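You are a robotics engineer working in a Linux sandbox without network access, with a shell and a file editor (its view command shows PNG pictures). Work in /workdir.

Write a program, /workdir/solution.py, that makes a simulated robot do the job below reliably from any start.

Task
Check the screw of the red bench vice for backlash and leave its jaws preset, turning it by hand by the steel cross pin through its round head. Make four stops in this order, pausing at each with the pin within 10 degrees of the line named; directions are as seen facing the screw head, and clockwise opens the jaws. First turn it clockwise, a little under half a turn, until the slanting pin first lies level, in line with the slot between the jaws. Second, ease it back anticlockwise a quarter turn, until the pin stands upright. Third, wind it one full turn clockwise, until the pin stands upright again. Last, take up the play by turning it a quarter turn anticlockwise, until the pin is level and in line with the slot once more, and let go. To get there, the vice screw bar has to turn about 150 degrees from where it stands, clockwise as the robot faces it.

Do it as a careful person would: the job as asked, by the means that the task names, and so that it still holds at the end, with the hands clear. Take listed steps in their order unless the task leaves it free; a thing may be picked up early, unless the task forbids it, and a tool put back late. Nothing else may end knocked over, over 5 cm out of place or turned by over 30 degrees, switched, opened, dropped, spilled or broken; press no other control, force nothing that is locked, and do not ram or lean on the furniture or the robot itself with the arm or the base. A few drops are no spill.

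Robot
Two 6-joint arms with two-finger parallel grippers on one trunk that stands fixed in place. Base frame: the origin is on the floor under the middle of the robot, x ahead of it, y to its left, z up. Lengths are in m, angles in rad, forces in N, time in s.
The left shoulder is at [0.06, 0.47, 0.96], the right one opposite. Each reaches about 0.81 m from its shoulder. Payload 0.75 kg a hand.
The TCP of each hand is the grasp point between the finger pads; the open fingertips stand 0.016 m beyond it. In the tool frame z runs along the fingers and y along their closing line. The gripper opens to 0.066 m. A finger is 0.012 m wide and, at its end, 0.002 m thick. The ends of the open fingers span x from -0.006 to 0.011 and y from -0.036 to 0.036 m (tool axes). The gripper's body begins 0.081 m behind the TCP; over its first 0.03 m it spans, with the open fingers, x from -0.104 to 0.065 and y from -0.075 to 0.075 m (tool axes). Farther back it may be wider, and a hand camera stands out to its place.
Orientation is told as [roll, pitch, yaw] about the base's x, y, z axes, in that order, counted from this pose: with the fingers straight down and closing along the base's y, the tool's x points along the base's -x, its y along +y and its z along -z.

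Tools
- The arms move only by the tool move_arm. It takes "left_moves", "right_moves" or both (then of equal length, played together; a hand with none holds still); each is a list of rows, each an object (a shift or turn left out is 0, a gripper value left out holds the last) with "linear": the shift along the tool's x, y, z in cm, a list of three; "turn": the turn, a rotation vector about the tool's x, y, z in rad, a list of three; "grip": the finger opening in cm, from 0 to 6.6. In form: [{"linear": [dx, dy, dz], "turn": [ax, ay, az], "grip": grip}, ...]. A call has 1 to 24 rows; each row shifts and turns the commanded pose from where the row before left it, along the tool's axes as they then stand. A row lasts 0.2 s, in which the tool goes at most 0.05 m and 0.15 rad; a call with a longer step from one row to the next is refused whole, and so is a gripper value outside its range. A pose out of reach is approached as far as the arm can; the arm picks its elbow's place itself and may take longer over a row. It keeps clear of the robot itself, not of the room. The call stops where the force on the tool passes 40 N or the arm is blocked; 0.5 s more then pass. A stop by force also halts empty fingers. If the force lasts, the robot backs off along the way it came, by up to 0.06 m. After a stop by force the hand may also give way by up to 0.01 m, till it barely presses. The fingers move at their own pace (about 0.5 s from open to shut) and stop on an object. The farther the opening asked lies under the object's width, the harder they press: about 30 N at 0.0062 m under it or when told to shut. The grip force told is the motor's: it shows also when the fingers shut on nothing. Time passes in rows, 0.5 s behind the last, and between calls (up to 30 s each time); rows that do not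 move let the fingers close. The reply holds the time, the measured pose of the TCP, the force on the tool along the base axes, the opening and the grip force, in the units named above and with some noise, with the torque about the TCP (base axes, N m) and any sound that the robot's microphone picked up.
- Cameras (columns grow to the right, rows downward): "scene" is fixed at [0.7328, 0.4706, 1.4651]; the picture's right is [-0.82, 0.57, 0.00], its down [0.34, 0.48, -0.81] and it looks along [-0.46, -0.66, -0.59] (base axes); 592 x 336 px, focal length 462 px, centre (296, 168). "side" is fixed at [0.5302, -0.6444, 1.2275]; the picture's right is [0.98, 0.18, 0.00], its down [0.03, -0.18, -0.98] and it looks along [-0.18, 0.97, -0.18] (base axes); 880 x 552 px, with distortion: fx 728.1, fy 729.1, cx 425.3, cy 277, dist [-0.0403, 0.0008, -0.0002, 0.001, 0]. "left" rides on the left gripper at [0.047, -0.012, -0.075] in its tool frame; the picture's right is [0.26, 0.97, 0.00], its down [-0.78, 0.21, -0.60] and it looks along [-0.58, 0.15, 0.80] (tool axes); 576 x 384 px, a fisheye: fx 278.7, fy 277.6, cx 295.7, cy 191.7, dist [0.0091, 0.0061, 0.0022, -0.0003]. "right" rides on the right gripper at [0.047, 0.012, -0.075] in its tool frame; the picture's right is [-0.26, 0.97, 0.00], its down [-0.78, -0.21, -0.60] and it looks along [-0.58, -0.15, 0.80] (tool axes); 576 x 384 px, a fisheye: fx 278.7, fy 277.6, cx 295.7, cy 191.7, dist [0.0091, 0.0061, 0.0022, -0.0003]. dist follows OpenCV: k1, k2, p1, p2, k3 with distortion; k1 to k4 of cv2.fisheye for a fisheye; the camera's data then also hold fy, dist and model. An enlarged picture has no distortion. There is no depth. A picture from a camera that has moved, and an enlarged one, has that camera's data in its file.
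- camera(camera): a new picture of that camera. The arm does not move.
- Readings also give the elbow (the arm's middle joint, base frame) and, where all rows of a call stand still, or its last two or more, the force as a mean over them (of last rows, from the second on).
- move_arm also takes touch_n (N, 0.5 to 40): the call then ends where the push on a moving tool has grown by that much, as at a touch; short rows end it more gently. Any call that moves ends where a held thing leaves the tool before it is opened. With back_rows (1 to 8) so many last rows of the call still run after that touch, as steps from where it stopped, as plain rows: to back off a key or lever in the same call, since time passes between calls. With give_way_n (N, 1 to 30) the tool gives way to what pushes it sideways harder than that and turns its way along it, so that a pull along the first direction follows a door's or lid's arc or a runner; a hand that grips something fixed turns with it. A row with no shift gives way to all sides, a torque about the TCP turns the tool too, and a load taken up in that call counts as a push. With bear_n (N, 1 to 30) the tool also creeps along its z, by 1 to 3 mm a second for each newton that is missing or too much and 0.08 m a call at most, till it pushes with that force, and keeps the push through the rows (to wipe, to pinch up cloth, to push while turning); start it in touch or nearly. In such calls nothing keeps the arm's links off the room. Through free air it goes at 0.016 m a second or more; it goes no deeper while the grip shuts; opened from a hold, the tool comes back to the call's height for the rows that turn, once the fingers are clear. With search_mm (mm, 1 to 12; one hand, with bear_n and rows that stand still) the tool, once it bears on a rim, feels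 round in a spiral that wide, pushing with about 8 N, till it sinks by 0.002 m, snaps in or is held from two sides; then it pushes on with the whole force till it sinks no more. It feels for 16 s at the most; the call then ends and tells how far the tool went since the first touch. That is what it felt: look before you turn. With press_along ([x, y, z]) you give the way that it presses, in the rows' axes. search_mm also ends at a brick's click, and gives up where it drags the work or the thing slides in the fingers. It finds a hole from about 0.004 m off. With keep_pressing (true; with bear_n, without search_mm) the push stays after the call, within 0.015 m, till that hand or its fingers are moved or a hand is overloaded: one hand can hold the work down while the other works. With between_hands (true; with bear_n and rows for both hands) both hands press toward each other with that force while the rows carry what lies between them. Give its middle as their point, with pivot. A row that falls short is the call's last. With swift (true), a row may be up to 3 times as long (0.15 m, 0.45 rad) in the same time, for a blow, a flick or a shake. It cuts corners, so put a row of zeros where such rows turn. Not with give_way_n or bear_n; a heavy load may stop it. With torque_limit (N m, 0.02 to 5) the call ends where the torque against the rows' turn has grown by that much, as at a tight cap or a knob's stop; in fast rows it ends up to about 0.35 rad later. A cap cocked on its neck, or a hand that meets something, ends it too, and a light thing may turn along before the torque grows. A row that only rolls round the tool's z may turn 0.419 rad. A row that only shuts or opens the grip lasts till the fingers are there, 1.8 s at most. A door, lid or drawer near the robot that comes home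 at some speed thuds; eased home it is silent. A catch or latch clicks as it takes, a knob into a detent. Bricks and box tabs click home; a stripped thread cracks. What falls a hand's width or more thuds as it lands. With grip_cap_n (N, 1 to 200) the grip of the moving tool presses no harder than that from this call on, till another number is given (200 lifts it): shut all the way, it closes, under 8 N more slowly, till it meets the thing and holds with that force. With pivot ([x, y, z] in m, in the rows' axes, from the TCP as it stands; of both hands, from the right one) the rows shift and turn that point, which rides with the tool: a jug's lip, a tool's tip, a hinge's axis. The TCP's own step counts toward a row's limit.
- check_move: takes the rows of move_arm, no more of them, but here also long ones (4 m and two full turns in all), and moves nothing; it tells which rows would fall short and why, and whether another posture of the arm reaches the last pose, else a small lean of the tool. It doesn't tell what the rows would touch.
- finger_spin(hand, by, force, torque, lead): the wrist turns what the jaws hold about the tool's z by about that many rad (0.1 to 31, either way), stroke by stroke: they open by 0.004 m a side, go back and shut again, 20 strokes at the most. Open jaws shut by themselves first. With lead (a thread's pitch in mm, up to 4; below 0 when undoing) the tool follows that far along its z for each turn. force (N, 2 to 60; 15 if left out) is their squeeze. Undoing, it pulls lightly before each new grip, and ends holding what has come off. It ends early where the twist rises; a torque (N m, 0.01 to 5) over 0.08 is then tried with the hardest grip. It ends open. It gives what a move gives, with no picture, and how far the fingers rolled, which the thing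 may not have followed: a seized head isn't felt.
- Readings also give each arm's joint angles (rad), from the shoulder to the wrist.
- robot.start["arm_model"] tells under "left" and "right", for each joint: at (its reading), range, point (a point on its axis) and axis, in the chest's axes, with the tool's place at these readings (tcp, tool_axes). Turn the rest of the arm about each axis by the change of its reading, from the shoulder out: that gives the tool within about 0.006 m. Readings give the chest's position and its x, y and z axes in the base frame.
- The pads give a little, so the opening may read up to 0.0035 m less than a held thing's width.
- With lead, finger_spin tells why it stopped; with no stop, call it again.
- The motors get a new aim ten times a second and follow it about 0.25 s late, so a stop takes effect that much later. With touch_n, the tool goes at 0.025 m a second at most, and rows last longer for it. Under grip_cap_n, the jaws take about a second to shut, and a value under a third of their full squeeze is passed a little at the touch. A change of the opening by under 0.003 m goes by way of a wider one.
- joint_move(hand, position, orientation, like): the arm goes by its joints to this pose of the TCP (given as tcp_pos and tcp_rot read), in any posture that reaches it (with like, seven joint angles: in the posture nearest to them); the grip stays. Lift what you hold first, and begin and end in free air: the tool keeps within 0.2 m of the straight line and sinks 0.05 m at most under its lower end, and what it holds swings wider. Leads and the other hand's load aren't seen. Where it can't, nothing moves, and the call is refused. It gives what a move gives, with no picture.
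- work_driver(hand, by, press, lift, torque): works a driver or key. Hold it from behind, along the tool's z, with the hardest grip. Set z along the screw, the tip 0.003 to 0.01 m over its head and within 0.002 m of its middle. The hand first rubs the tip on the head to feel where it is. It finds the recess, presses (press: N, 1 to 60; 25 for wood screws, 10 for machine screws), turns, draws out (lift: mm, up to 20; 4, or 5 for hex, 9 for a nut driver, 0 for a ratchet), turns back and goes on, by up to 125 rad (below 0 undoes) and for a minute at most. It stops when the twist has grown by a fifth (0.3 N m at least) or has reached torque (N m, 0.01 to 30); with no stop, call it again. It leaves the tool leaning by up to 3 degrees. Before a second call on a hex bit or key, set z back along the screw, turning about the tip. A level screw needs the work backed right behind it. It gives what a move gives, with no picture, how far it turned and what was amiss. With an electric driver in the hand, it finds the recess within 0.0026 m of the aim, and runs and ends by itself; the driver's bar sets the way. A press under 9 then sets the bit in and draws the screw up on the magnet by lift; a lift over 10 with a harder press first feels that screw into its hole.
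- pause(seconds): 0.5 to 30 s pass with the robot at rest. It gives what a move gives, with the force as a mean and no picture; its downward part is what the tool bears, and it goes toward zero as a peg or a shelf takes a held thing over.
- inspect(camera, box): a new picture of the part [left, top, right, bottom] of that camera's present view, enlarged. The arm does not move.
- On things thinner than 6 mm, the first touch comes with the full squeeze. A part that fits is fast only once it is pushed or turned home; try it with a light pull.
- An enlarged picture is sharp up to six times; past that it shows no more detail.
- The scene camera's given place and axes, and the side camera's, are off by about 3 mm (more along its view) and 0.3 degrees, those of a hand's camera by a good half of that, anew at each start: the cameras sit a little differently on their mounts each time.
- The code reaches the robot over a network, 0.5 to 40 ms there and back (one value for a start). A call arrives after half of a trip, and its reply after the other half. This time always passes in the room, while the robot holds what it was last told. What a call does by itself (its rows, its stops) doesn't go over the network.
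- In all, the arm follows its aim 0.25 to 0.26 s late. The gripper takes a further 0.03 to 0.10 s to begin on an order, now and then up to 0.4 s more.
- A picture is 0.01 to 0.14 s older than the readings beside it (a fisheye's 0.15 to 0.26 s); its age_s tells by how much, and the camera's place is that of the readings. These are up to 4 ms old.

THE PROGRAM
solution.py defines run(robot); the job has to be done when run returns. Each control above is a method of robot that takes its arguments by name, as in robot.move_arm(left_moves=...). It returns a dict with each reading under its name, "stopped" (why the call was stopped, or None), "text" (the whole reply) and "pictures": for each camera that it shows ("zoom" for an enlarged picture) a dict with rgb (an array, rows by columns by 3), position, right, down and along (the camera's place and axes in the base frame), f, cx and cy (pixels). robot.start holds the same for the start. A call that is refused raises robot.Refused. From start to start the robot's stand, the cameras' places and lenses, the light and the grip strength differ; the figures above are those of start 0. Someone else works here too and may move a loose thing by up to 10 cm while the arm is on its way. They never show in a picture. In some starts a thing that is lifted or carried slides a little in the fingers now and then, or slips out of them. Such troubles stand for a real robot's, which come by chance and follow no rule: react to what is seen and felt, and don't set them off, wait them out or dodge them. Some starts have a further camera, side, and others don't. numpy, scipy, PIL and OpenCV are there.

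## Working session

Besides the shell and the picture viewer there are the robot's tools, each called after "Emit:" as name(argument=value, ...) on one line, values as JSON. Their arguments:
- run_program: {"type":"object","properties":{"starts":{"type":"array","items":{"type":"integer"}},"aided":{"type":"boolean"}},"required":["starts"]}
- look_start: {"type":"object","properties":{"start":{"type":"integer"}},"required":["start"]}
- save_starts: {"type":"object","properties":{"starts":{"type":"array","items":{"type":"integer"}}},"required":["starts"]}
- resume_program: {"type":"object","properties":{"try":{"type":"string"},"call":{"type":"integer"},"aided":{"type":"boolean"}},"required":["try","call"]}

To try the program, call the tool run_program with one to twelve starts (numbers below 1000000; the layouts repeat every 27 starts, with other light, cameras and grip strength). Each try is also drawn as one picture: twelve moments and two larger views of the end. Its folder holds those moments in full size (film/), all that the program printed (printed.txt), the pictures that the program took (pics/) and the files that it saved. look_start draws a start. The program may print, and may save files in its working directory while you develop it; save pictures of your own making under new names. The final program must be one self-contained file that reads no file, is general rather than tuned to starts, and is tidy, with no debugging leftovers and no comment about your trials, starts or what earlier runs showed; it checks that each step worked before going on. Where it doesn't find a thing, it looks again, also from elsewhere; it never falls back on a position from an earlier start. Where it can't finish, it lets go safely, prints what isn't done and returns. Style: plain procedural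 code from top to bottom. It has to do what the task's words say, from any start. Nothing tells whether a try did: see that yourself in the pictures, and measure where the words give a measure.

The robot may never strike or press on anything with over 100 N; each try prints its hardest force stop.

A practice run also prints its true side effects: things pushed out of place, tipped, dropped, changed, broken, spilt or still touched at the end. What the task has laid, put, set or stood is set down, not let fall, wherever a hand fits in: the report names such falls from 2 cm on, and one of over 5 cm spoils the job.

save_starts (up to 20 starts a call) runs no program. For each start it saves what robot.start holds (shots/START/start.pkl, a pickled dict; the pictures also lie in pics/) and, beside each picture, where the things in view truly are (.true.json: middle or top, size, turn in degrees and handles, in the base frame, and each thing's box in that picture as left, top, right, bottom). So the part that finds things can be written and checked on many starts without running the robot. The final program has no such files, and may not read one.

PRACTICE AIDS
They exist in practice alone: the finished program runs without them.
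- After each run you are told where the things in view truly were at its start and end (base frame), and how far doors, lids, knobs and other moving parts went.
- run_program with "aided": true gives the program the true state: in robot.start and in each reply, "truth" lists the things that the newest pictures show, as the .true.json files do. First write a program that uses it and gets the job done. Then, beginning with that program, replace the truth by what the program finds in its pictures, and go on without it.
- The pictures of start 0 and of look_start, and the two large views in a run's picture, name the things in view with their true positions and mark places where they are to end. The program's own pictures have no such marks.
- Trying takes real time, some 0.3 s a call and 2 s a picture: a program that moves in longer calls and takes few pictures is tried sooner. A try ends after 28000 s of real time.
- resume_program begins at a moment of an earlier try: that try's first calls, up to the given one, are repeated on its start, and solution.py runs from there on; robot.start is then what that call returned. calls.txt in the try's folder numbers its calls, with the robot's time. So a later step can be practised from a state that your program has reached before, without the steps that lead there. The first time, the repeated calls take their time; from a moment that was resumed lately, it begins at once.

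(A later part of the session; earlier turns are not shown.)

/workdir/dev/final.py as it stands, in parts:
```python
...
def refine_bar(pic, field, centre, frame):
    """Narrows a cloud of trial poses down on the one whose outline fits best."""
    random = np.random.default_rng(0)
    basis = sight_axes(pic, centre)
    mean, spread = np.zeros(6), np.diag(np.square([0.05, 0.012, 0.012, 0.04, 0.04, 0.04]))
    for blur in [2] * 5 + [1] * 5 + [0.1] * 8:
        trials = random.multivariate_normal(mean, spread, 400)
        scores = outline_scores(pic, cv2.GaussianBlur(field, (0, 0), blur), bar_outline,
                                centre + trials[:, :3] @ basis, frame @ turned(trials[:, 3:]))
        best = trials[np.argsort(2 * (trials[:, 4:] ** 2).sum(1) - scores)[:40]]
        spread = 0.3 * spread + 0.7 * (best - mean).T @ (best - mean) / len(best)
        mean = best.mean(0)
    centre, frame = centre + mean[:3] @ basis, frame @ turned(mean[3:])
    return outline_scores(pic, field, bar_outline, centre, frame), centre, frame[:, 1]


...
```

View /workdir/runs/019_start5004/film.png

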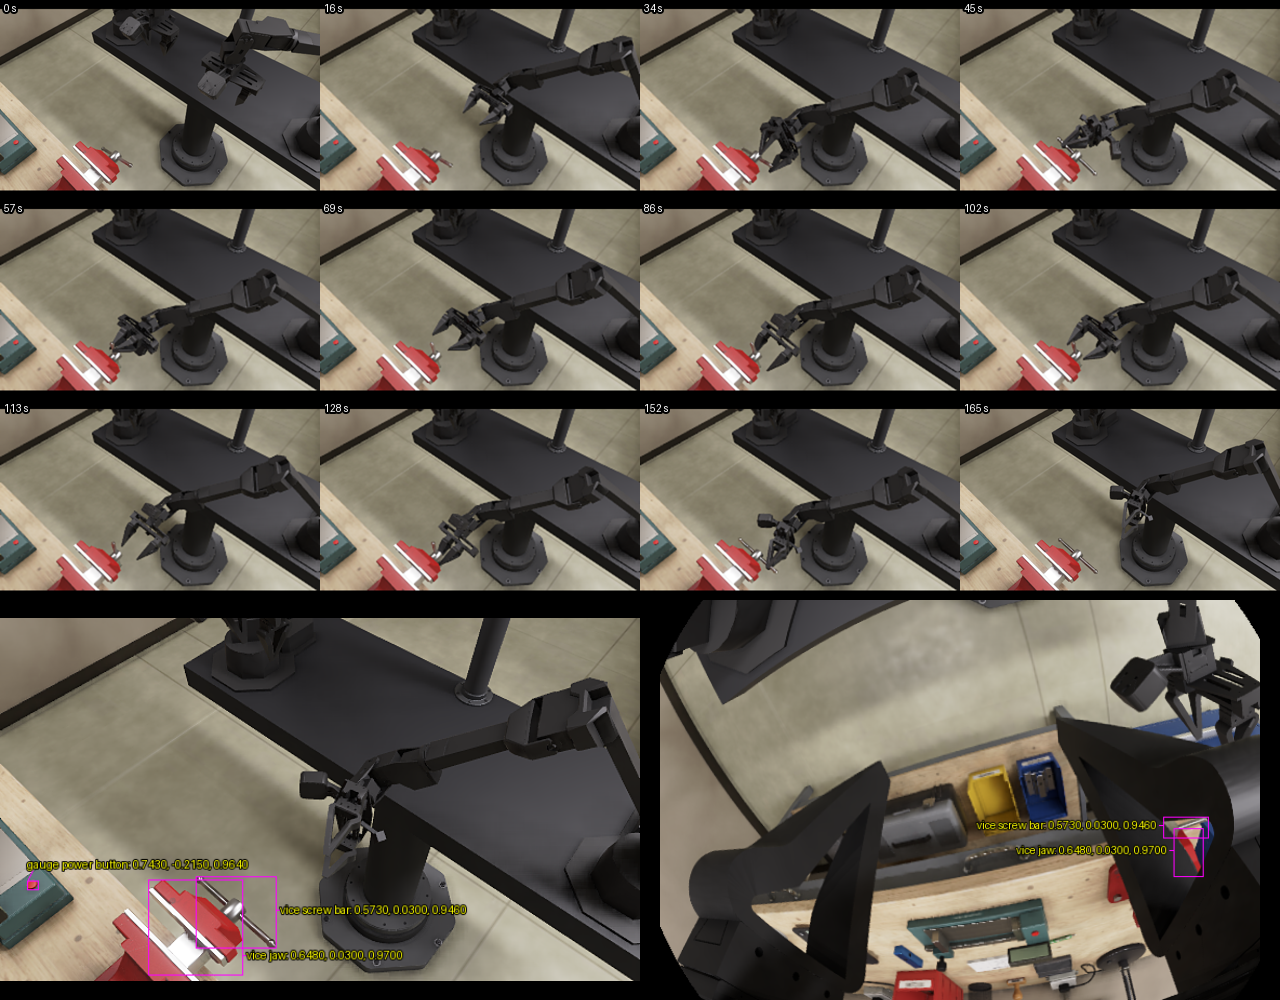

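```bash
cd /workdir && python3 - <<'EOF'
import glob,cv2,numpy as np
rows=[]
for n in (5004,5002,5009):
    run=f'runs/019_start{n}'
    calls=[l.split() for l in open(run+'/calls.txt')]
    cams=[i for i,c in enumerate(calls) if c[3]=='camera']
    pics=sorted(p for p in glob.glob(run+'/pics/*.png') if '/000_' not in p)
    assert len(cams)==len(pics)
    at=[k for k,i in enumerate(cams) if calls[i+1][3]=='pause']
    print(n,at,[calls[cams[k]+1][1] for k in at])
    rows.append(np.hstack([cv2.resize(cv2.imread(pics[k]),(450,300),interpolation=cv2.INTER_AREA) for k in at]))
cv2.imwrite('my/stops.png',np.vstack(rows))
EOF
```

```text
5004 [5, 7, 14, 16] ['51.4', '62.2', '141.0', '151.7']
5002 [5, 7, 12, 14] ['48.8', '59.7', '109.3', '120.0']
5009 [5, 7, 12, 14] ['49.1', '59.7', '109.0', '119.6']
```

View /workdir/my/stops.png

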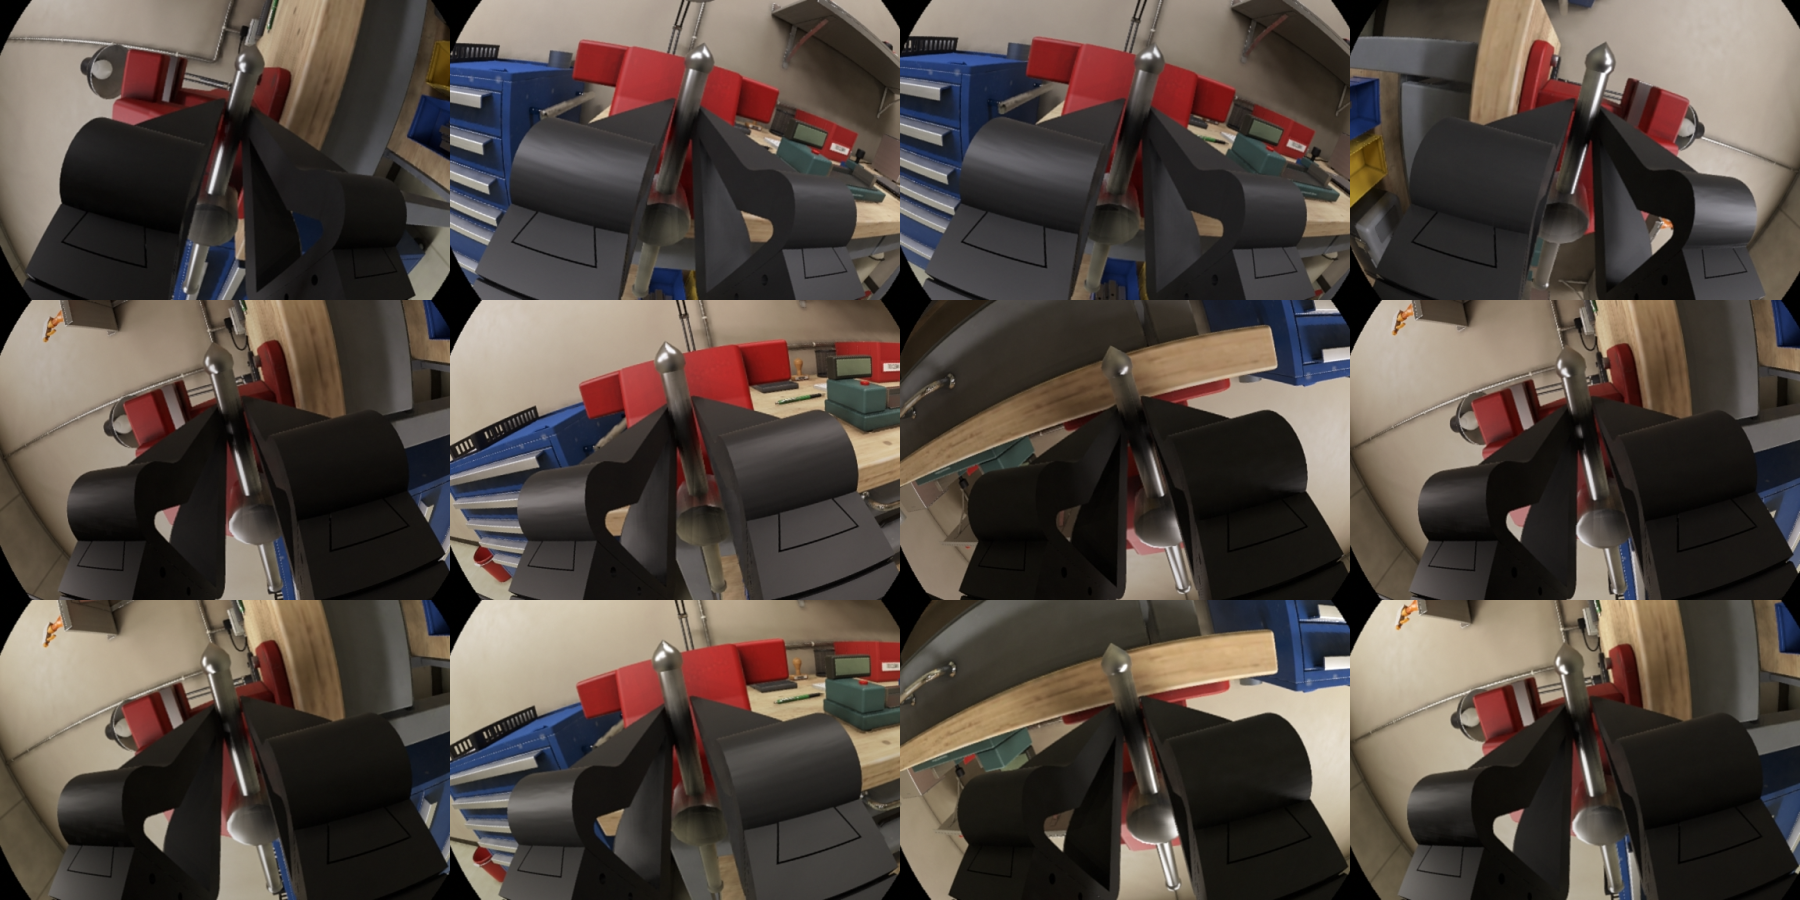

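```bash
cd /workdir && sed -i 's/cloud of trial poses/cloud of candidate poses/; s/\btrials\b/cloud/g' dev/final.py && cp dev/final.py solution.py && sed -n 253,266p solution.py && python3 -c "import solution" && rm -rf __pycache__
```

```text
def refine_bar(pic, field, centre, frame):
    """Narrows a cloud of candidate poses down on the one whose outline fits best."""
    random = np.random.default_rng(0)
    basis = sight_axes(pic, centre)
    mean, spread = np.zeros(6), np.diag(np.square([0.05, 0.012, 0.012, 0.04, 0.04, 0.04]))
    for blur in [2] * 5 + [1] * 5 + [0.1] * 8:
        cloud = random.multivariate_normal(mean, spread, 400)
        scores = outline_scores(pic, cv2.GaussianBlur(field, (0, 0), blur), bar_outline,
                                centre + cloud[:, :3] @ basis, frame @ turned(cloud[:, 3:]))
        best = cloud[np.argsort(2 * (cloud[:, 4:] ** 2).sum(1) - scores)[:40]]
        spread = 0.3 * spread + 0.7 * (best - mean).T @ (best - mean) / len(best)
        mean = best.mean(0)
    centre, frame = centre + mean[:3] @ basis, frame @ turned(mean[3:])
    return outline_scores(pic, field, bar_outline, centre, frame), centre, frame[:, 1]
```

Emit:
run_program(starts=[71301,12877,90412,33356,480221,7719,264903,55018,818264,3941,607735,149562])

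```text
start 71301: the program ran to its end; ended at 132 s after 94 calls; force stops 0; side effects: none; picture: runs/020_start71301/film.png
truly, at the start (base frame, m): vice screw bar middle [0.578, -0.02, 0.946], turned to 1470.0 degrees (shut 0.0, open 200.0); vice jaw middle [0.653, -0.02, 0.97], slid to 0.0245 (shut 0.0, open 0.08)
truly, at the end (base frame, m): vice screw bar middle [0.573, -0.02, 0.946], turned to 1799.4 degrees (shut 0.0, open 200.0); vice jaw middle [0.648, -0.02, 0.97], slid to 0.03 (shut 0.0, open 0.08); gauge power button middle [0.743, -0.265, 0.964], slid to -0.0 (shut 0.0, open 0.002)
truly, parts that move: vice screw bar turns from 0 (shut) to 200 (open) degrees: 1470 at the start, 1470 to 1889.6 on the way, 1799.4 at the end; vice jaw slides from 0 (shut) to 80 (open) mm: 24.5 at the start, 24.5 to 31.5 on the way, 30 at the end; gauge power button slides from 0 (shut) to 2 (open) mm: -0 at the start, -0 to -0 on the way, -0 at the end; left bench drawer slides from 0 (shut) to 415 (open) mm: 0 at the start, 0 to 0 on the way, 0 at the end
first stop (level): +0.2 degrees off the line
second stop (upright): -0.4 degrees off the line
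third stop (upright): -0.1 degrees off the line
last stop (level): -0.4 degrees off the line
let go: -0.6 degrees off the line
Done.

start 12877: the program ran to its end; ended at 128 s after 95 calls; force stops 0; side effects: none; picture: runs/020_start12877/film.png
truly, at the start (base frame, m): vice screw bar middle [0.578, -0.07, 0.946], turned to 1470.0 degrees (shut 0.0, open 200.0); vice jaw middle [0.653, -0.07, 0.97], slid to 0.0245 (shut 0.0, open 0.08)
truly, at the end (base frame, m): vice screw bar middle [0.573, -0.07, 0.946], turned to 1802.0 degrees (shut 0.0, open 200.0); vice jaw middle [0.648, -0.07, 0.97], slid to 0.03 (shut 0.0, open 0.08); gauge power button middle [0.743, -0.315, 0.964], slid to -0.0 (shut 0.0, open 0.002)
truly, parts that move: vice screw bar turns from 0 (shut) to 200 (open) degrees: 1470 at the start, 1470 to 1892.1 on the way, 1802 at the end; vice jaw slides from 0 (shut) to 80 (open) mm: 24.5 at the start, 24.5 to 31.5 on the way, 30 at the end; gauge power button slides from 0 (shut) to 2 (open) mm: -0 at the start, -0 to -0 on the way, -0 at the end; left bench drawer slides from 0 (shut) to 415 (open) mm: 0 at the start, 0 to 0 on the way, 0 at the end
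first stop (level): -0.4 degrees off the line
second stop (upright): -0.0 degrees off the line
third stop (upright): +0.4 degrees off the line
last stop (level): +1.2 degrees off the line
let go: +1.0 degrees off the line
Done.

start 90412: the program ran to its end; ended at 133 s after 96 calls; force stops 0; side effects: none; picture: runs/020_start90412/film.png
truly, at the start (base frame, m): vice screw bar middle [0.578, -0.02, 0.946], turned to 1470.0 degrees (shut 0.0, open 200.0); vice jaw middle [0.653, -0.02, 0.97], slid to 0.0245 (shut 0.0, open 0.08)
truly, at the end (base frame, m): vice screw bar middle [0.573, -0.02, 0.946], turned to 1799.4 degrees (shut 0.0, open 200.0); vice jaw middle [0.648, -0.02, 0.97], slid to 0.03 (shut 0.0, open 0.08); gauge power button middle [0.743, -0.265, 0.964], slid to -0.0 (shut 0.0, open 0.002)
truly, parts that move: vice screw bar turns from 0 (shut) to 200 (open) degrees: 1470 at the start, 1468.8 to 1888.9 on the way, 1799.4 at the end; vice jaw slides from 0 (shut) to 80 (open) mm: 24.5 at the start, 24.5 to 31.5 on the way, 30 at the end; gauge power button slides from 0 (shut) to 2 (open) mm: -0 at the start, -0 to -0 on the way, -0 at the end; left bench drawer slides from 0 (shut) to 415 (open) mm: 0 at the start, 0 to 0 on the way, 0 at the end
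first stop (level): +0.3 degrees off the line
second stop (upright): +0.2 degrees off the line
third stop (upright): -0.4 degrees off the line
last stop (level): +0.2 degrees off the line
let go: -0.5 degrees off the line
Done.

start 33356: the program ran to its end; ended at 128 s after 94 calls; force stops 0; side effects: none; picture: runs/020_start33356/film.png
truly, at the start (base frame, m): vice screw bar middle [0.578, -0.07, 0.946], turned to 1470.0 degrees (shut 0.0, open 200.0); vice jaw middle [0.653, -0.07, 0.97], slid to 0.0245 (shut 0.0, open 0.08)
truly, at the end (base frame, m): vice screw bar middle [0.573, -0.07, 0.946], turned to 1799.1 degrees (shut 0.0, open 200.0); vice jaw middle [0.648, -0.07, 0.97], slid to 0.03 (shut 0.0, open 0.08); gauge power button middle [0.743, -0.315, 0.964], slid to -0.0 (shut 0.0, open 0.002)
truly, parts that move: vice screw bar turns from 0 (shut) to 200 (open) degrees: 1470 at the start, 1468.5 to 1888.3 on the way, 1799.1 at the end; vice jaw slides from 0 (shut) to 80 (open) mm: 24.5 at the start, 24.5 to 31.5 on the way, 30 at the end; gauge power button slides from 0 (shut) to 2 (open) mm: -0 at the start, -0 to -0 on the way, -0 at the end; left bench drawer slides from 0 (shut) to 415 (open) mm: 0 at the start, 0 to 0 on the way, 0 at the end
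first stop (level): +0.9 degrees off the line
second stop (upright): +0.7 degrees off the line
third stop (upright): -1.7 degrees off the line
last stop (level): -0.6 degrees off the line
let go: -0.7 degrees off the line
Done.

start 480221: the program ran to its end; ended at 131 s after 94 calls; force stops 0; side effects: none; picture: runs/020_start480221/film.png
truly, at the start (base frame, m): vice screw bar middle [0.578, -0.07, 0.946], turned to 1470.0 degrees (shut 0.0, open 200.0); vice jaw middle [0.653, -0.07, 0.97], slid to 0.0245 (shut 0.0, open 0.08)
truly, at the end (base frame, m): vice screw bar middle [0.573, -0.07, 0.946], turned to 1800.2 degrees (shut 0.0, open 200.0); vice jaw middle [0.648, -0.07, 0.97], slid to 0.03 (shut 0.0, open 0.08); gauge power button middle [0.743, -0.315, 0.964], slid to -0.0 (shut 0.0, open 0.002)
truly, parts that move: vice screw bar turns from 0 (shut) to 200 (open) degrees: 1470 at the start, 1469.3 to 1891.1 on the way, 1800.2 at the end; vice jaw slides from 0 (shut) to 80 (open) mm: 24.5 at the start, 24.5 to 31.5 on the way, 30 at the end; gauge power button slides from 0 (shut) to 2 (open) mm: -0 at the start, -0 to -0 on the way, -0 at the end; left bench drawer slides from 0 (shut) to 415 (open) mm: 0 at the start, 0 to 0 on the way, 0 at the end
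first stop (level): +0.2 degrees off the line
second stop (upright): -0.0 degrees off the line
third stop (upright): +0.4 degrees off the line
last stop (level): -0.0 degrees off the line
let go: -0.3 degrees off the line
Done.

start 7719: the program ran to its end; ended at 131 s after 95 calls; force stops 0; side effects: none; picture: runs/020_start7719/film.png
truly, at the start (base frame, m): vice screw bar middle [0.578, -0.07, 0.946], turned to 1470.0 degrees (shut 0.0, open 200.0); vice jaw middle [0.653, -0.07, 0.97], slid to 0.0245 (shut 0.0, open 0.08)
truly, at the end (base frame, m): vice screw bar middle [0.573, -0.07, 0.946], turned to 1799.8 degrees (shut 0.0, open 200.0); vice jaw middle [0.648, -0.07, 0.97], slid to 0.03 (shut 0.0, open 0.08); gauge power button middle [0.743, -0.315, 0.964], slid to -0.0 (shut 0.0, open 0.002)
truly, parts that move: vice screw bar turns from 0 (shut) to 200 (open) degrees: 1470 at the start, 1469.3 to 1889.7 on the way, 1799.8 at the end; vice jaw slides from 0 (shut) to 80 (open) mm: 24.5 at the start, 24.5 to 31.5 on the way, 30 at the end; gauge power button slides from 0 (shut) to 2 (open) mm: -0 at the start, -0 to -0 on the way, -0 at the end; left bench drawer slides from 0 (shut) to 415 (open) mm: 0 at the start, 0 to 0 on the way, 0 at the end
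first stop (level): +1.5 degrees off the line
second stop (upright): -0.1 degrees off the line
third stop (upright): -0.4 degrees off the line
last stop (level): -0.4 degrees off the line
let go: -0.3 degrees off the line
Done.

start 264903: the program ran to its end; ended at 161 s after 120 calls; force stops 0; side effects: none; picture: runs/020_start264903/film.png
truly, at the start (base frame, m): vice screw bar middle [0.578, 0.03, 0.946], turned to 1470.0 degrees (shut 0.0, open 200.0); vice jaw middle [0.653, 0.03, 0.97], slid to 0.0245 (shut 0.0, open 0.08)
truly, at the end (base frame, m): vice screw bar middle [0.573, 0.03, 0.946], turned to 1798.5 degrees (shut 0.0, open 200.0); vice jaw middle [0.648, 0.03, 0.97], slid to 0.03 (shut 0.0, open 0.08); gauge power button middle [0.743, -0.215, 0.964], slid to -0.0 (shut 0.0, open 0.002)
truly, parts that move: vice screw bar turns from 0 (shut) to 200 (open) degrees: 1470 at the start, 1469.6 to 1890.2 on the way, 1798.5 at the end; vice jaw slides from 0 (shut) to 80 (open) mm: 24.5 at the start, 24.5 to 31.5 on the way, 30 at the end; gauge power button slides from 0 (shut) to 2 (open) mm: -0 at the start, -0 to -0 on the way, -0 at the end; left bench drawer slides from 0 (shut) to 415 (open) mm: 0 at the start, 0 to 0 on the way, 0 at the end
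first stop (level): -0.6 degrees off the line
second stop (upright): -0.6 degrees off the line
third stop (upright): +0.4 degrees off the line
last stop (level): -1.2 degrees off the line
let go: -1.1 degrees off the line
Done.

start 55018: the program ran to its end; ended at 133 s after 96 calls; force stops 0; side effects: none; picture: runs/020_start55018/film.png
truly, at the start (base frame, m): vice screw bar middle [0.578, -0.02, 0.946], turned to 1470.0 degrees (shut 0.0, open 200.0); vice jaw middle [0.653, -0.02, 0.97], slid to 0.0245 (shut 0.0, open 0.08)
truly, at the end (base frame, m): vice screw bar middle [0.573, -0.02, 0.946], turned to 1799.7 degrees (shut 0.0, open 200.0); vice jaw middle [0.648, -0.02, 0.97], slid to 0.03 (shut 0.0, open 0.08); gauge power button middle [0.743, -0.265, 0.964], slid to -0.0 (shut 0.0, open 0.002)
truly, parts that move: vice screw bar turns from 0 (shut) to 200 (open) degrees: 1470 at the start, 1470 to 1890.1 on the way, 1799.7 at the end; vice jaw slides from 0 (shut) to 80 (open) mm: 24.5 at the start, 24.5 to 31.5 on the way, 30 at the end; gauge power button slides from 0 (shut) to 2 (open) mm: -0 at the start, -0 to -0 on the way, -0 at the end; left bench drawer slides from 0 (shut) to 415 (open) mm: 0 at the start, 0 to 0 on the way, 0 at the end
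first stop (level): -0.1 degrees off the line
second stop (upright): -0.5 degrees off the line
third stop (upright): -0.1 degrees off the line
last stop (level): -0.5 degrees off the line
let go: -0.4 degrees off the line
Done.

start 818264: the program ran to its end; ended at 130 s after 94 calls; force stops 0; side effects: none; picture: runs/020_start818264/film.png
truly, at the start (base frame, m): vice screw bar middle [0.578, -0.07, 0.946], turned to 1470.0 degrees (shut 0.0, open 200.0); vice jaw middle [0.653, -0.07, 0.97], slid to 0.0245 (shut 0.0, open 0.08)
truly, at the end (base frame, m): vice screw bar middle [0.573, -0.07, 0.946], turned to 1800.7 degrees (shut 0.0, open 200.0); vice jaw middle [0.648, -0.07, 0.97], slid to 0.03 (shut 0.0, open 0.08); gauge power button middle [0.743, -0.315, 0.964], slid to -0.0 (shut 0.0, open 0.002)
truly, parts that move: vice screw bar turns from 0 (shut) to 200 (open) degrees: 1470 at the start, 1470 to 1890.7 on the way, 1800.7 at the end; vice jaw slides from 0 (shut) to 80 (open) mm: 24.5 at the start, 24.5 to 31.5 on the way, 30 at the end; gauge power button slides from 0 (shut) to 2 (open) mm: -0 at the start, -0 to -0 on the way, -0 at the end; left bench drawer slides from 0 (shut) to 415 (open) mm: 0 at the start, 0 to 0 on the way, 0 at the end
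first stop (level): +0.9 degrees off the line
second stop (upright): -0.5 degrees off the line
third stop (upright): +0.3 degrees off the line
last stop (level): +0.5 degrees off the line
let go: +0.1 degrees off the line
Done.

start 3941: the program ran to its end; ended at 130 s after 95 calls; force stops 0; side effects: none; picture: runs/020_start3941/film.png
truly, at the start (base frame, m): vice screw bar middle [0.578, -0.07, 0.946], turned to 1470.0 degrees (shut 0.0, open 200.0); vice jaw middle [0.653, -0.07, 0.97], slid to 0.0245 (shut 0.0, open 0.08)
truly, at the end (base frame, m): vice screw bar middle [0.573, -0.07, 0.946], turned to 1799.9 degrees (shut 0.0, open 200.0); vice jaw middle [0.648, -0.07, 0.97], slid to 0.03 (shut 0.0, open 0.08); gauge power button middle [0.743, -0.315, 0.964], slid to -0.0 (shut 0.0, open 0.002)
truly, parts that move: vice screw bar turns from 0 (shut) to 200 (open) degrees: 1470 at the start, 1470 to 1890.8 on the way, 1799.9 at the end; vice jaw slides from 0 (shut) to 80 (open) mm: 24.5 at the start, 24.5 to 31.5 on the way, 30 at the end; gauge power button slides from 0 (shut) to 2 (open) mm: -0 at the start, -0 to -0 on the way, -0 at the end; left bench drawer slides from 0 (shut) to 415 (open) mm: 0 at the start, 0 to 0 on the way, 0 at the end
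first stop (level): +1.1 degrees off the line
second stop (upright): -0.2 degrees off the line
third stop (upright): +0.2 degrees off the line
last stop (level): -0.6 degrees off the line
let go: -0.7 degrees off the line
Done.

start 607735: the program ran to its end; ended at 130 s after 97 calls; force stops 0; side effects: none; picture: runs/020_start607735/film.png
truly, at the start (base frame, m): vice screw bar middle [0.578, -0.02, 0.946], turned to 1470.0 degrees (shut 0.0, open 200.0); vice jaw middle [0.653, -0.02, 0.97], slid to 0.0245 (shut 0.0, open 0.08)
truly, at the end (base frame, m): vice screw bar middle [0.573, -0.02, 0.946], turned to 1800.3 degrees (shut 0.0, open 200.0); vice jaw middle [0.648, -0.02, 0.97], slid to 0.03 (shut 0.0, open 0.08); gauge power button middle [0.743, -0.265, 0.964], slid to -0.0 (shut 0.0, open 0.002)
truly, parts that move: vice screw bar turns from 0 (shut) to 200 (open) degrees: 1470 at the start, 1470 to 1889.9 on the way, 1800.3 at the end; vice jaw slides from 0 (shut) to 80 (open) mm: 24.5 at the start, 24.5 to 31.5 on the way, 30 at the end; gauge power button slides from 0 (shut) to 2 (open) mm: -0 at the start, -0 to -0 on the way, -0 at the end; left bench drawer slides from 0 (shut) to 415 (open) mm: 0 at the start, 0 to 0 on the way, 0 at the end
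first stop (level): +0.1 degrees off the line
second stop (upright): -0.5 degrees off the line
third stop (upright): -0.1 degrees off the line
last stop (level): +0.1 degrees off the line
let go: +0.2 degrees off the line
Done.

start 149562: the program ran to its end; ended at 162 s after 121 calls; force stops 0; side effects: none; picture: runs/020_start149562/film.png
truly, at the start (base frame, m): vice screw bar middle [0.578, 0.03, 0.946], turned to 1470.0 degrees (shut 0.0, open 200.0); vice jaw middle [0.653, 0.03, 0.97], slid to 0.0245 (shut 0.0, open 0.08)
truly, at the end (base frame, m): vice screw bar middle [0.573, 0.03, 0.946], turned to 1799.1 degrees (shut 0.0, open 200.0); vice jaw middle [0.648, 0.03, 0.97], slid to 0.03 (shut 0.0, open 0.08); gauge power button middle [0.743, -0.215, 0.964], slid to -0.0 (shut 0.0, open 0.002)
truly, parts that move: vice screw bar turns from 0 (shut) to 200 (open) degrees: 1470 at the start, 1468.8 to 1889.7 on the way, 1799.1 at the end; vice jaw slides from 0 (shut) to 80 (open) mm: 24.5 at the start, 24.5 to 31.5 on the way, 30 at the end; gauge power button slides from 0 (shut) to 2 (open) mm: -0 at the start, -0 to -0 on the way, -0 at the end; left bench drawer slides from 0 (shut) to 415 (open) mm: 0 at the start, 0 to 0 on the way, 0 at the end
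first stop (level): -0.3 degrees off the line
second stop (upright): -0.2 degrees off the line
third stop (upright): -0.2 degrees off the line
last stop (level): -0.5 degrees off the line
let go: -0.7 degrees off the line
Done.
```

Emit:
run_program(starts=[402118,66540,931007,20483,775312,188049,543216,9127,310774,857430,46291,699958])

```text
start 402118: the program ran to its end; ended at 135 s after 98 calls; force stops 0; side effects: none; picture: runs/021_start402118/film.png
truly, at the start (base frame, m): vice screw bar middle [0.578, -0.02, 0.946], turned to 1470.0 degrees (shut 0.0, open 200.0); vice jaw middle [0.653, -0.02, 0.97], slid to 0.0245 (shut 0.0, open 0.08)
truly, at the end (base frame, m): vice screw bar middle [0.573, -0.02, 0.946], turned to 1799.7 degrees (shut 0.0, open 200.0); vice jaw middle [0.648, -0.02, 0.97], slid to 0.03 (shut 0.0, open 0.08); gauge power button middle [0.743, -0.265, 0.964], slid to -0.0 (shut 0.0, open 0.002)
truly, parts that move: vice screw bar turns from 0 (shut) to 200 (open) degrees: 1470 at the start, 1470 to 1888.8 on the way, 1799.7 at the end; vice jaw slides from 0 (shut) to 80 (open) mm: 24.5 at the start, 24.5 to 31.5 on the way, 30 at the end; gauge power button slides from 0 (shut) to 2 (open) mm: -0 at the start, -0 to -0 on the way, -0 at the end; left bench drawer slides from 0 (shut) to 415 (open) mm: 0 at the start, 0 to 0 on the way, 0 at the end
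first stop (level): -0.4 degrees off the line
second stop (upright): +0.1 degrees off the line
third stop (upright): -1.1 degrees off the line
last stop (level): -0.5 degrees off the line
let go: -0.3 degrees off the line
Done.

start 66540: the program ran to its end; ended at 161 s after 119 calls; force stops 0; side effects: none; picture: runs/021_start66540/film.png
truly, at the start (base frame, m): vice screw bar middle [0.578, 0.03, 0.946], turned to 1470.0 degrees (shut 0.0, open 200.0); vice jaw middle [0.653, 0.03, 0.97], slid to 0.0245 (shut 0.0, open 0.08)
truly, at the end (base frame, m): vice screw bar middle [0.573, 0.03, 0.946], turned to 1799.8 degrees (shut 0.0, open 200.0); vice jaw middle [0.648, 0.03, 0.97], slid to 0.03 (shut 0.0, open 0.08); gauge power button middle [0.743, -0.215, 0.964], slid to -0.0 (shut 0.0, open 0.002)
truly, parts that move: vice screw bar turns from 0 (shut) to 200 (open) degrees: 1470 at the start, 1469.4 to 1890.2 on the way, 1799.8 at the end; vice jaw slides from 0 (shut) to 80 (open) mm: 24.5 at the start, 24.5 to 31.5 on the way, 30 at the end; gauge power button slides from 0 (shut) to 2 (open) mm: -0 at the start, -0 to -0 on the way, -0 at the end; left bench drawer slides from 0 (shut) to 415 (open) mm: 0 at the start, 0 to 0 on the way, 0 at the end
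first stop (level): -0.2 degrees off the line
second stop (upright): -0.4 degrees off the line
third stop (upright): -0.3 degrees off the line
last stop (level): -0.2 degrees off the line
let go: +0.0 degrees off the line
Done.

start 931007: the program ran to its end; ended at 133 s after 94 calls; force stops 0; side effects: none; picture: runs/021_start931007/film.png
truly, at the start (base frame, m): vice screw bar middle [0.578, -0.07, 0.946], turned to 1470.0 degrees (shut 0.0, open 200.0); vice jaw middle [0.653, -0.07, 0.97], slid to 0.0245 (shut 0.0, open 0.08)
truly, at the end (base frame, m): vice screw bar middle [0.573, -0.07, 0.946], turned to 1800.3 degrees (shut 0.0, open 200.0); vice jaw middle [0.648, -0.07, 0.97], slid to 0.03 (shut 0.0, open 0.08); gauge power button middle [0.743, -0.315, 0.964], slid to -0.0 (shut 0.0, open 0.002)
truly, parts that move: vice screw bar turns from 0 (shut) to 200 (open) degrees: 1470 at the start, 1470 to 1890.4 on the way, 1800.3 at the end; vice jaw slides from 0 (shut) to 80 (open) mm: 24.5 at the start, 24.5 to 31.5 on the way, 30 at the end; gauge power button slides from 0 (shut) to 2 (open) mm: -0 at the start, -0 to -0 on the way, -0 at the end; left bench drawer slides from 0 (shut) to 415 (open) mm: 0 at the start, 0 to 0 on the way, 0 at the end
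first stop (level): +0.1 degrees off the line
second stop (upright): +0.1 degrees off the line
third stop (upright): +0.2 degrees off the line
last stop (level): +0.0 degrees off the line
let go: +0.1 degrees off the line
Done.

start 20483: the program ran to its end; ended at 132 s after 94 calls; force stops 0; side effects: none; picture: runs/021_start20483/film.png
truly, at the start (base frame, m): vice screw bar middle [0.578, -0.07, 0.946], turned to 1470.0 degrees (shut 0.0, open 200.0); vice jaw middle [0.653, -0.07, 0.97], slid to 0.0245 (shut 0.0, open 0.08)
truly, at the end (base frame, m): vice screw bar middle [0.573, -0.07, 0.946], turned to 1799.8 degrees (shut 0.0, open 200.0); vice jaw middle [0.648, -0.07, 0.97], slid to 0.03 (shut 0.0, open 0.08)
truly, parts that move: vice screw bar turns from 0 (shut) to 200 (open) degrees: 1470 at the start, 1469.3 to 1889.8 on the way, 1799.8 at the end; vice jaw slides from 0 (shut) to 80 (open) mm: 24.5 at the start, 24.5 to 31.5 on the way, 30 at the end; gauge power button slides from 0 (shut) to 2 (open) mm: -0 at the start, -0 to -0 on the way, -0 at the end; left bench drawer slides from 0 (shut) to 415 (open) mm: 0 at the start, 0 to 0 on the way, 0 at the end
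first stop (level): +0.1 degrees off the line
second stop (upright): -0.1 degrees off the line
third stop (upright): -0.3 degrees off the line
last stop (level): -0.2 degrees off the line
let go: -0.1 degrees off the line
Done.

start 775312: the program ran to its end; ended at 133 s after 96 calls; force stops 0; side effects: none; picture: runs/021_start775312/film.png
truly, at the start (base frame, m): vice screw bar middle [0.578, -0.02, 0.946], turned to 1470.0 degrees (shut 0.0, open 200.0); vice jaw middle [0.653, -0.02, 0.97], slid to 0.0245 (shut 0.0, open 0.08)
truly, at the end (base frame, m): vice screw bar middle [0.573, -0.02, 0.946], turned to 1799.5 degrees (shut 0.0, open 200.0); vice jaw middle [0.648, -0.02, 0.97], slid to 0.03 (shut 0.0, open 0.08); gauge power button middle [0.743, -0.265, 0.964], slid to -0.0 (shut 0.0, open 0.002)
truly, parts that move: vice screw bar turns from 0 (shut) to 200 (open) degrees: 1470 at the start, 1469.7 to 1889.8 on the way, 1799.5 at the end; vice jaw slides from 0 (shut) to 80 (open) mm: 24.5 at the start, 24.5 to 31.5 on the way, 30 at the end; gauge power button slides from 0 (shut) to 2 (open) mm: -0 at the start, -0 to -0 on the way, -0 at the end; left bench drawer slides from 0 (shut) to 415 (open) mm: 0 at the start, 0 to 0 on the way, 0 at the end
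first stop (level): +0.9 degrees off the line
second stop (upright): -0.1 degrees off the line
third stop (upright): -0.1 degrees off the line
last stop (level): -0.6 degrees off the line
let go: -0.6 degrees off the line
Done.

start 188049: the program ran to its end; ended at 131 s after 94 calls; force stops 0; side effects: none; picture: runs/021_start188049/film.png
truly, at the start (base frame, m): vice screw bar middle [0.578, -0.02, 0.946], turned to 1470.0 degrees (shut 0.0, open 200.0); vice jaw middle [0.653, -0.02, 0.97], slid to 0.0245 (shut 0.0, open 0.08)
truly, at the end (base frame, m): vice screw bar middle [0.573, -0.02, 0.946], turned to 1799.7 degrees (shut 0.0, open 200.0); vice jaw middle [0.648, -0.02, 0.97], slid to 0.03 (shut 0.0, open 0.08); gauge power button middle [0.743, -0.265, 0.964], slid to -0.0 (shut 0.0, open 0.002)
truly, parts that move: vice screw bar turns from 0 (shut) to 200 (open) degrees: 1470 at the start, 1469.8 to 1890.1 on the way, 1799.7 at the end; vice jaw slides from 0 (shut) to 80 (open) mm: 24.5 at the start, 24.5 to 31.5 on the way, 30 at the end; gauge power button slides from 0 (shut) to 2 (open) mm: -0 at the start, -0 to -0 on the way, -0 at the end; left bench drawer slides from 0 (shut) to 415 (open) mm: 0 at the start, 0 to 0 on the way, 0 at the end
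first stop (level): +2.0 degrees off the line
second stop (upright): +0.1 degrees off the line
third stop (upright): +0.2 degrees off the line
last stop (level): -0.2 degrees off the line
let go: -0.2 degrees off the line
Done.

start 543216: the program ran to its end; ended at 160 s after 121 calls; force stops 0; side effects: none; picture: runs/021_start543216/film.png
truly, at the start (base frame, m): vice screw bar middle [0.578, 0.03, 0.946], turned to 1470.0 degrees (shut 0.0, open 200.0); vice jaw middle [0.653, 0.03, 0.97], slid to 0.0245 (shut 0.0, open 0.08)
truly, at the end (base frame, m): vice screw bar middle [0.573, 0.03, 0.946], turned to 1799.9 degrees (shut 0.0, open 200.0); vice jaw middle [0.648, 0.03, 0.97], slid to 0.03 (shut 0.0, open 0.08); gauge power button middle [0.743, -0.215, 0.964], slid to -0.0 (shut 0.0, open 0.002)
truly, parts that move: vice screw bar turns from 0 (shut) to 200 (open) degrees: 1470 at the start, 1470 to 1888.7 on the way, 1799.9 at the end; vice jaw slides from 0 (shut) to 80 (open) mm: 24.5 at the start, 24.5 to 31.5 on the way, 30 at the end; gauge power button slides from 0 (shut) to 2 (open) mm: -0 at the start, -0 to -0 on the way, -0 at the end; left bench drawer slides from 0 (shut) to 415 (open) mm: 0 at the start, 0 to 0 on the way, 0 at the end
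first stop (level): -0.4 degrees off the line
second stop (upright): -0.8 degrees off the line
third stop (upright): -0.9 degrees off the line
last stop (level): +0.8 degrees off the line
let go: +0.0 degrees off the line
Done.

start 9127: the program ran to its end; ended at 135 s after 98 calls; force stops 0; side effects: none; picture: runs/021_start9127/film.png
truly, at the start (base frame, m): vice screw bar middle [0.578, -0.02, 0.946], turned to 1470.0 degrees (shut 0.0, open 200.0); vice jaw middle [0.653, -0.02, 0.97], slid to 0.0245 (shut 0.0, open 0.08)
truly, at the end (base frame, m): vice screw bar middle [0.573, -0.02, 0.946], turned to 1799.8 degrees (shut 0.0, open 200.0); vice jaw middle [0.648, -0.02, 0.97], slid to 0.03 (shut 0.0, open 0.08)
truly, parts that move: vice screw bar turns from 0 (shut) to 200 (open) degrees: 1470 at the start, 1470 to 1890.6 on the way, 1799.8 at the end; vice jaw slides from 0 (shut) to 80 (open) mm: 24.5 at the start, 24.5 to 31.5 on the way, 30 at the end; gauge power button slides from 0 (shut) to 2 (open) mm: -0 at the start, -0 to -0 on the way, -0 at the end; left bench drawer slides from 0 (shut) to 415 (open) mm: 0 at the start, 0 to 0 on the way, 0 at the end
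first stop (level): +0.1 degrees off the line
second stop (upright): +0.1 degrees off the line
third stop (upright): -0.5 degrees off the line
last stop (level): -0.4 degrees off the line
let go: -0.7 degrees off the line
Done.

start 310774: the program ran to its end; ended at 132 s after 94 calls; force stops 0; side effects: none; picture: runs/021_start310774/film.png
truly, at the start (base frame, m): vice screw bar middle [0.578, -0.02, 0.946], turned to 1470.0 degrees (shut 0.0, open 200.0); vice jaw middle [0.653, -0.02, 0.97], slid to 0.0245 (shut 0.0, open 0.08)
truly, at the end (base frame, m): vice screw bar middle [0.573, -0.02, 0.946], turned to 1799.5 degrees (shut 0.0, open 200.0); vice jaw middle [0.648, -0.02, 0.97], slid to 0.03 (shut 0.0, open 0.08); gauge power button middle [0.743, -0.265, 0.964], slid to -0.0 (shut 0.0, open 0.002)
truly, parts that move: vice screw bar turns from 0 (shut) to 200 (open) degrees: 1470 at the start, 1470 to 1889.7 on the way, 1799.5 at the end; vice jaw slides from 0 (shut) to 80 (open) mm: 24.5 at the start, 24.5 to 31.5 on the way, 30 at the end; gauge power button slides from 0 (shut) to 2 (open) mm: -0 at the start, -0 to -0 on the way, -0 at the end; left bench drawer slides from 0 (shut) to 415 (open) mm: 0 at the start, 0 to 0 on the way, 0 at the end
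first stop (level): -0.0 degrees off the line
second stop (upright): -0.2 degrees off the line
third stop (upright): +0.0 degrees off the line
last stop (level): -0.3 degrees off the line
let go: -0.4 degrees off the line
Done.

start 857430: the program ran to its end; ended at 160 s after 121 calls; force stops 0; side effects: none; picture: runs/021_start857430/film.png
truly, at the start (base frame, m): vice screw bar middle [0.578, 0.03, 0.946], turned to 1470.0 degrees (shut 0.0, open 200.0); vice jaw middle [0.653, 0.03, 0.97], slid to 0.0245 (shut 0.0, open 0.08)
truly, at the end (base frame, m): vice screw bar middle [0.573, 0.03, 0.946], turned to 1799.4 degrees (shut 0.0, open 200.0); vice jaw middle [0.648, 0.03, 0.97], slid to 0.03 (shut 0.0, open 0.08); gauge power button middle [0.743, -0.215, 0.964], slid to -0.0 (shut 0.0, open 0.002)
truly, parts that move: vice screw bar turns from 0 (shut) to 200 (open) degrees: 1470 at the start, 1470 to 1889.6 on the way, 1799.4 at the end; vice jaw slides from 0 (shut) to 80 (open) mm: 24.5 at the start, 24.5 to 31.5 on the way, 30 at the end; gauge power button slides from 0 (shut) to 2 (open) mm: -0 at the start, -0 to -0 on the way, -0 at the end; left bench drawer slides from 0 (shut) to 415 (open) mm: 0 at the start, 0 to 0 on the way, 0 at the end
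first stop (level): -0.3 degrees off the line
second stop (upright): -0.9 degrees off the line
third stop (upright): -0.0 degrees off the line
last stop (level): -0.4 degrees off the line
let go: -0.5 degrees off the line
Done.

start 46291: the program ran to its end; ended at 132 s after 95 calls; force stops 0; side effects: none; picture: runs/021_start46291/film.png
truly, at the start (base frame, m): vice screw bar middle [0.578, -0.02, 0.946], turned to 1470.0 degrees (shut 0.0, open 200.0); vice jaw middle [0.653, -0.02, 0.97], slid to 0.0245 (shut 0.0, open 0.08)
truly, at the end (base frame, m): vice screw bar middle [0.573, -0.02, 0.946], turned to 1800.3 degrees (shut 0.0, open 200.0); vice jaw middle [0.648, -0.02, 0.97], slid to 0.03 (shut 0.0, open 0.08); gauge power button middle [0.743, -0.265, 0.964], slid to -0.0 (shut 0.0, open 0.002)
truly, parts that move: vice screw bar turns from 0 (shut) to 200 (open) degrees: 1470 at the start, 1470 to 1890.5 on the way, 1800.3 at the end; vice jaw slides from 0 (shut) to 80 (open) mm: 24.5 at the start, 24.5 to 31.5 on the way, 30 at the end; gauge power button slides from 0 (shut) to 2 (open) mm: -0 at the start, -0 to -0 on the way, -0 at the end; left bench drawer slides from 0 (shut) to 415 (open) mm: 0 at the start, 0 to 0 on the way, 0 at the end
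first stop (level): -1.1 degrees off the line
second stop (upright): +0.5 degrees off the line
third stop (upright): -0.0 degrees off the line
last stop (level): -0.2 degrees off the line
let go: -0.0 degrees off the line
Done.

start 699958: the program ran to its end; ended at 133 s after 95 calls; force stops 0; side effects: none; picture: runs/021_start699958/film.png
truly, at the start (base frame, m): vice screw bar middle [0.578, -0.02, 0.946], turned to 1470.0 degrees (shut 0.0, open 200.0); vice jaw middle [0.653, -0.02, 0.97], slid to 0.0245 (shut 0.0, open 0.08)
truly, at the end (base frame, m): vice screw bar middle [0.573, -0.02, 0.946], turned to 1800.8 degrees (shut 0.0, open 200.0); vice jaw middle [0.648, -0.02, 0.97], slid to 0.03 (shut 0.0, open 0.08); gauge power button middle [0.743, -0.265, 0.964], slid to -0.0 (shut 0.0, open 0.002)
truly, parts that move: vice screw bar turns from 0 (shut) to 200 (open) degrees: 1470 at the start, 1468.5 to 1890.1 on the way, 1800.8 at the end; vice jaw slides from 0 (shut) to 80 (open) mm: 24.5 at the start, 24.5 to 31.5 on the way, 30 at the end; gauge power button slides from 0 (shut) to 2 (open) mm: -0 at the start, -0 to -0 on the way, -0 at the end; left bench drawer slides from 0 (shut) to 415 (open) mm: 0 at the start, 0 to 0 on the way, 0 at the end
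first stop (level): -1.1 degrees off the line
second stop (upright): -0.2 degrees off the line
third stop (upright): -1.1 degrees off the line
last stop (level): +0.4 degrees off the line
let go: +0.4 degrees off the line
Done.
```

```bash
cd /workdir && cmp solution.py runs/021_start699958/solution.py && cmp solution.py runs/020_start71301/solution.py && echo same && python3 - <<'EOF'
import glob,cv2,numpy as np
tiles=[]
for run in sorted(glob.glob('runs/02[01]_*')):
    calls=[l.split() for l in open(run+'/calls.txt')]
    cams=[i for i,c in enumerate(calls) if c[3]=='camera']
    pics=sorted(p for p in glob.glob(run+'/pics/*.png') if '/000_' not in p)
    at=[k for k,i in enumerate(cams) if calls[i+1][3]=='pause']
    assert len(at)==4 and len(cams)==len(pics)
    tiles.append(np.pad(np.hstack([cv2.resize(cv2.imread(pics[k])[:300,80:500],(224,160),interpolation=cv2.INTER_AREA) for k in at[:2]]),((3,3),(5,5),(0,0)),constant_values=255))
cv2.imwrite('my/stops24.png',np.vstack([np.hstack(tiles[i:i+4]) for i in range(0,24,4)]))
EOF
```

```text
same
```

View /workdir/my/stops24.png

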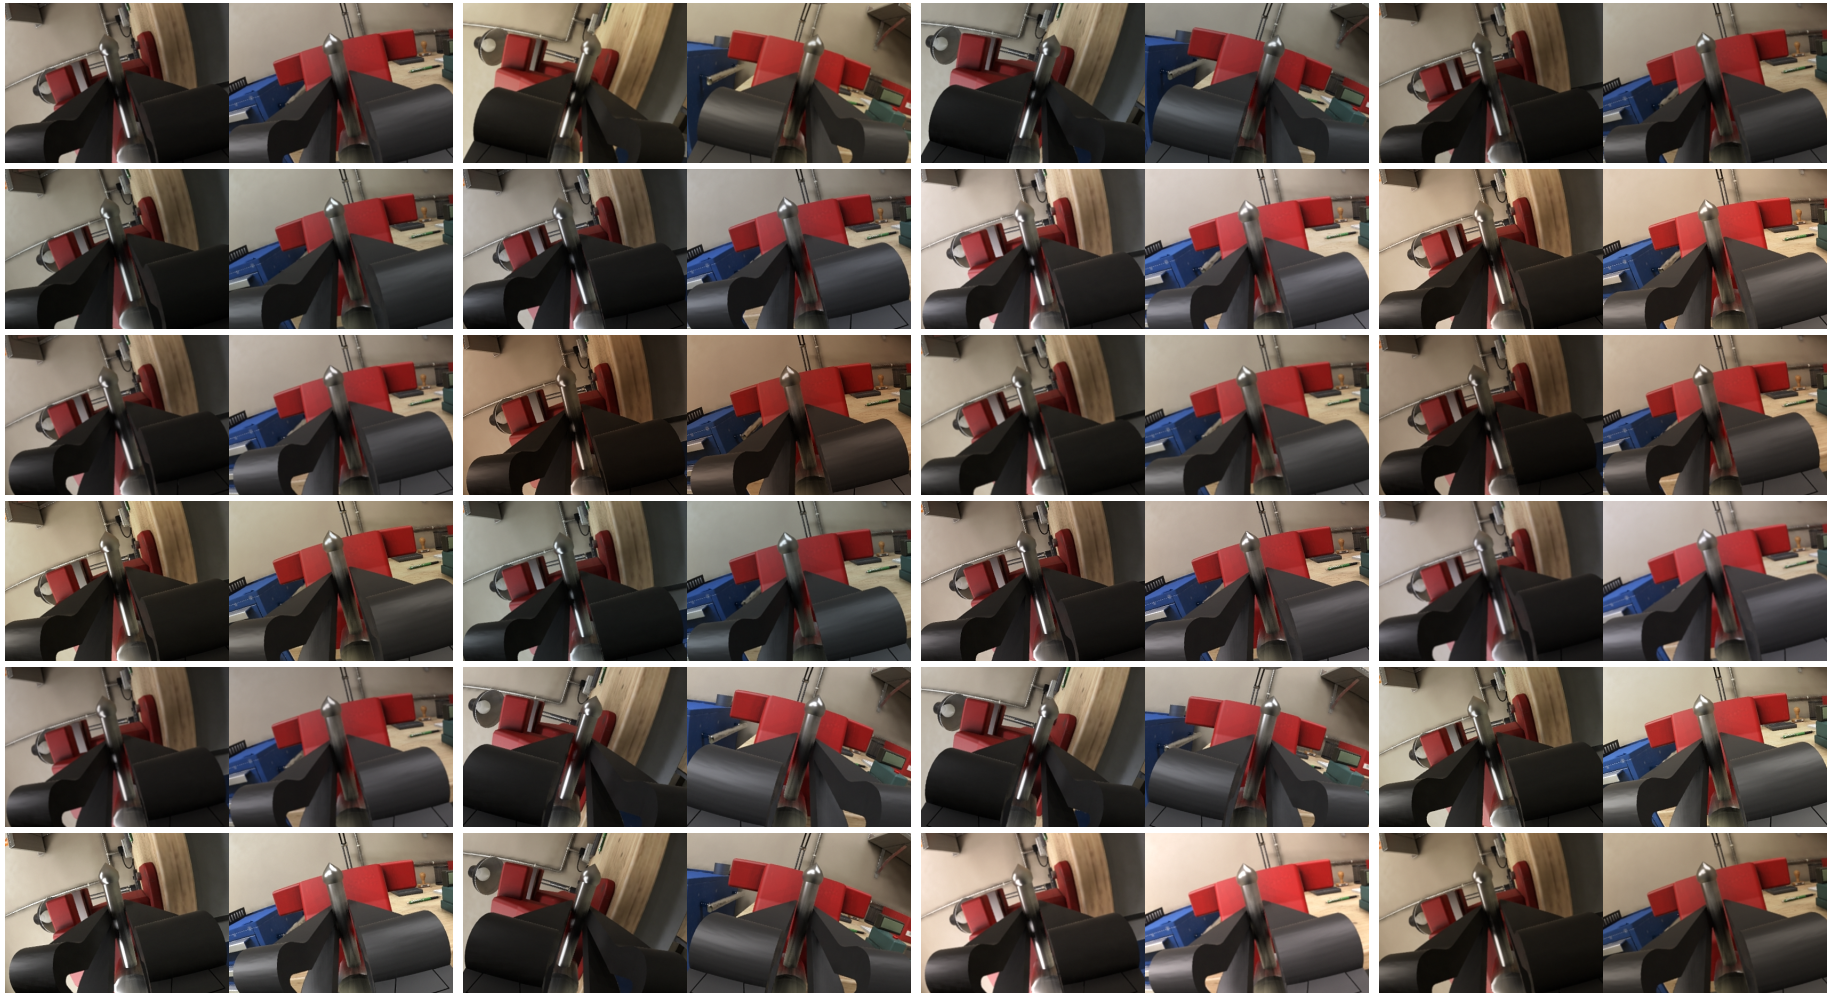

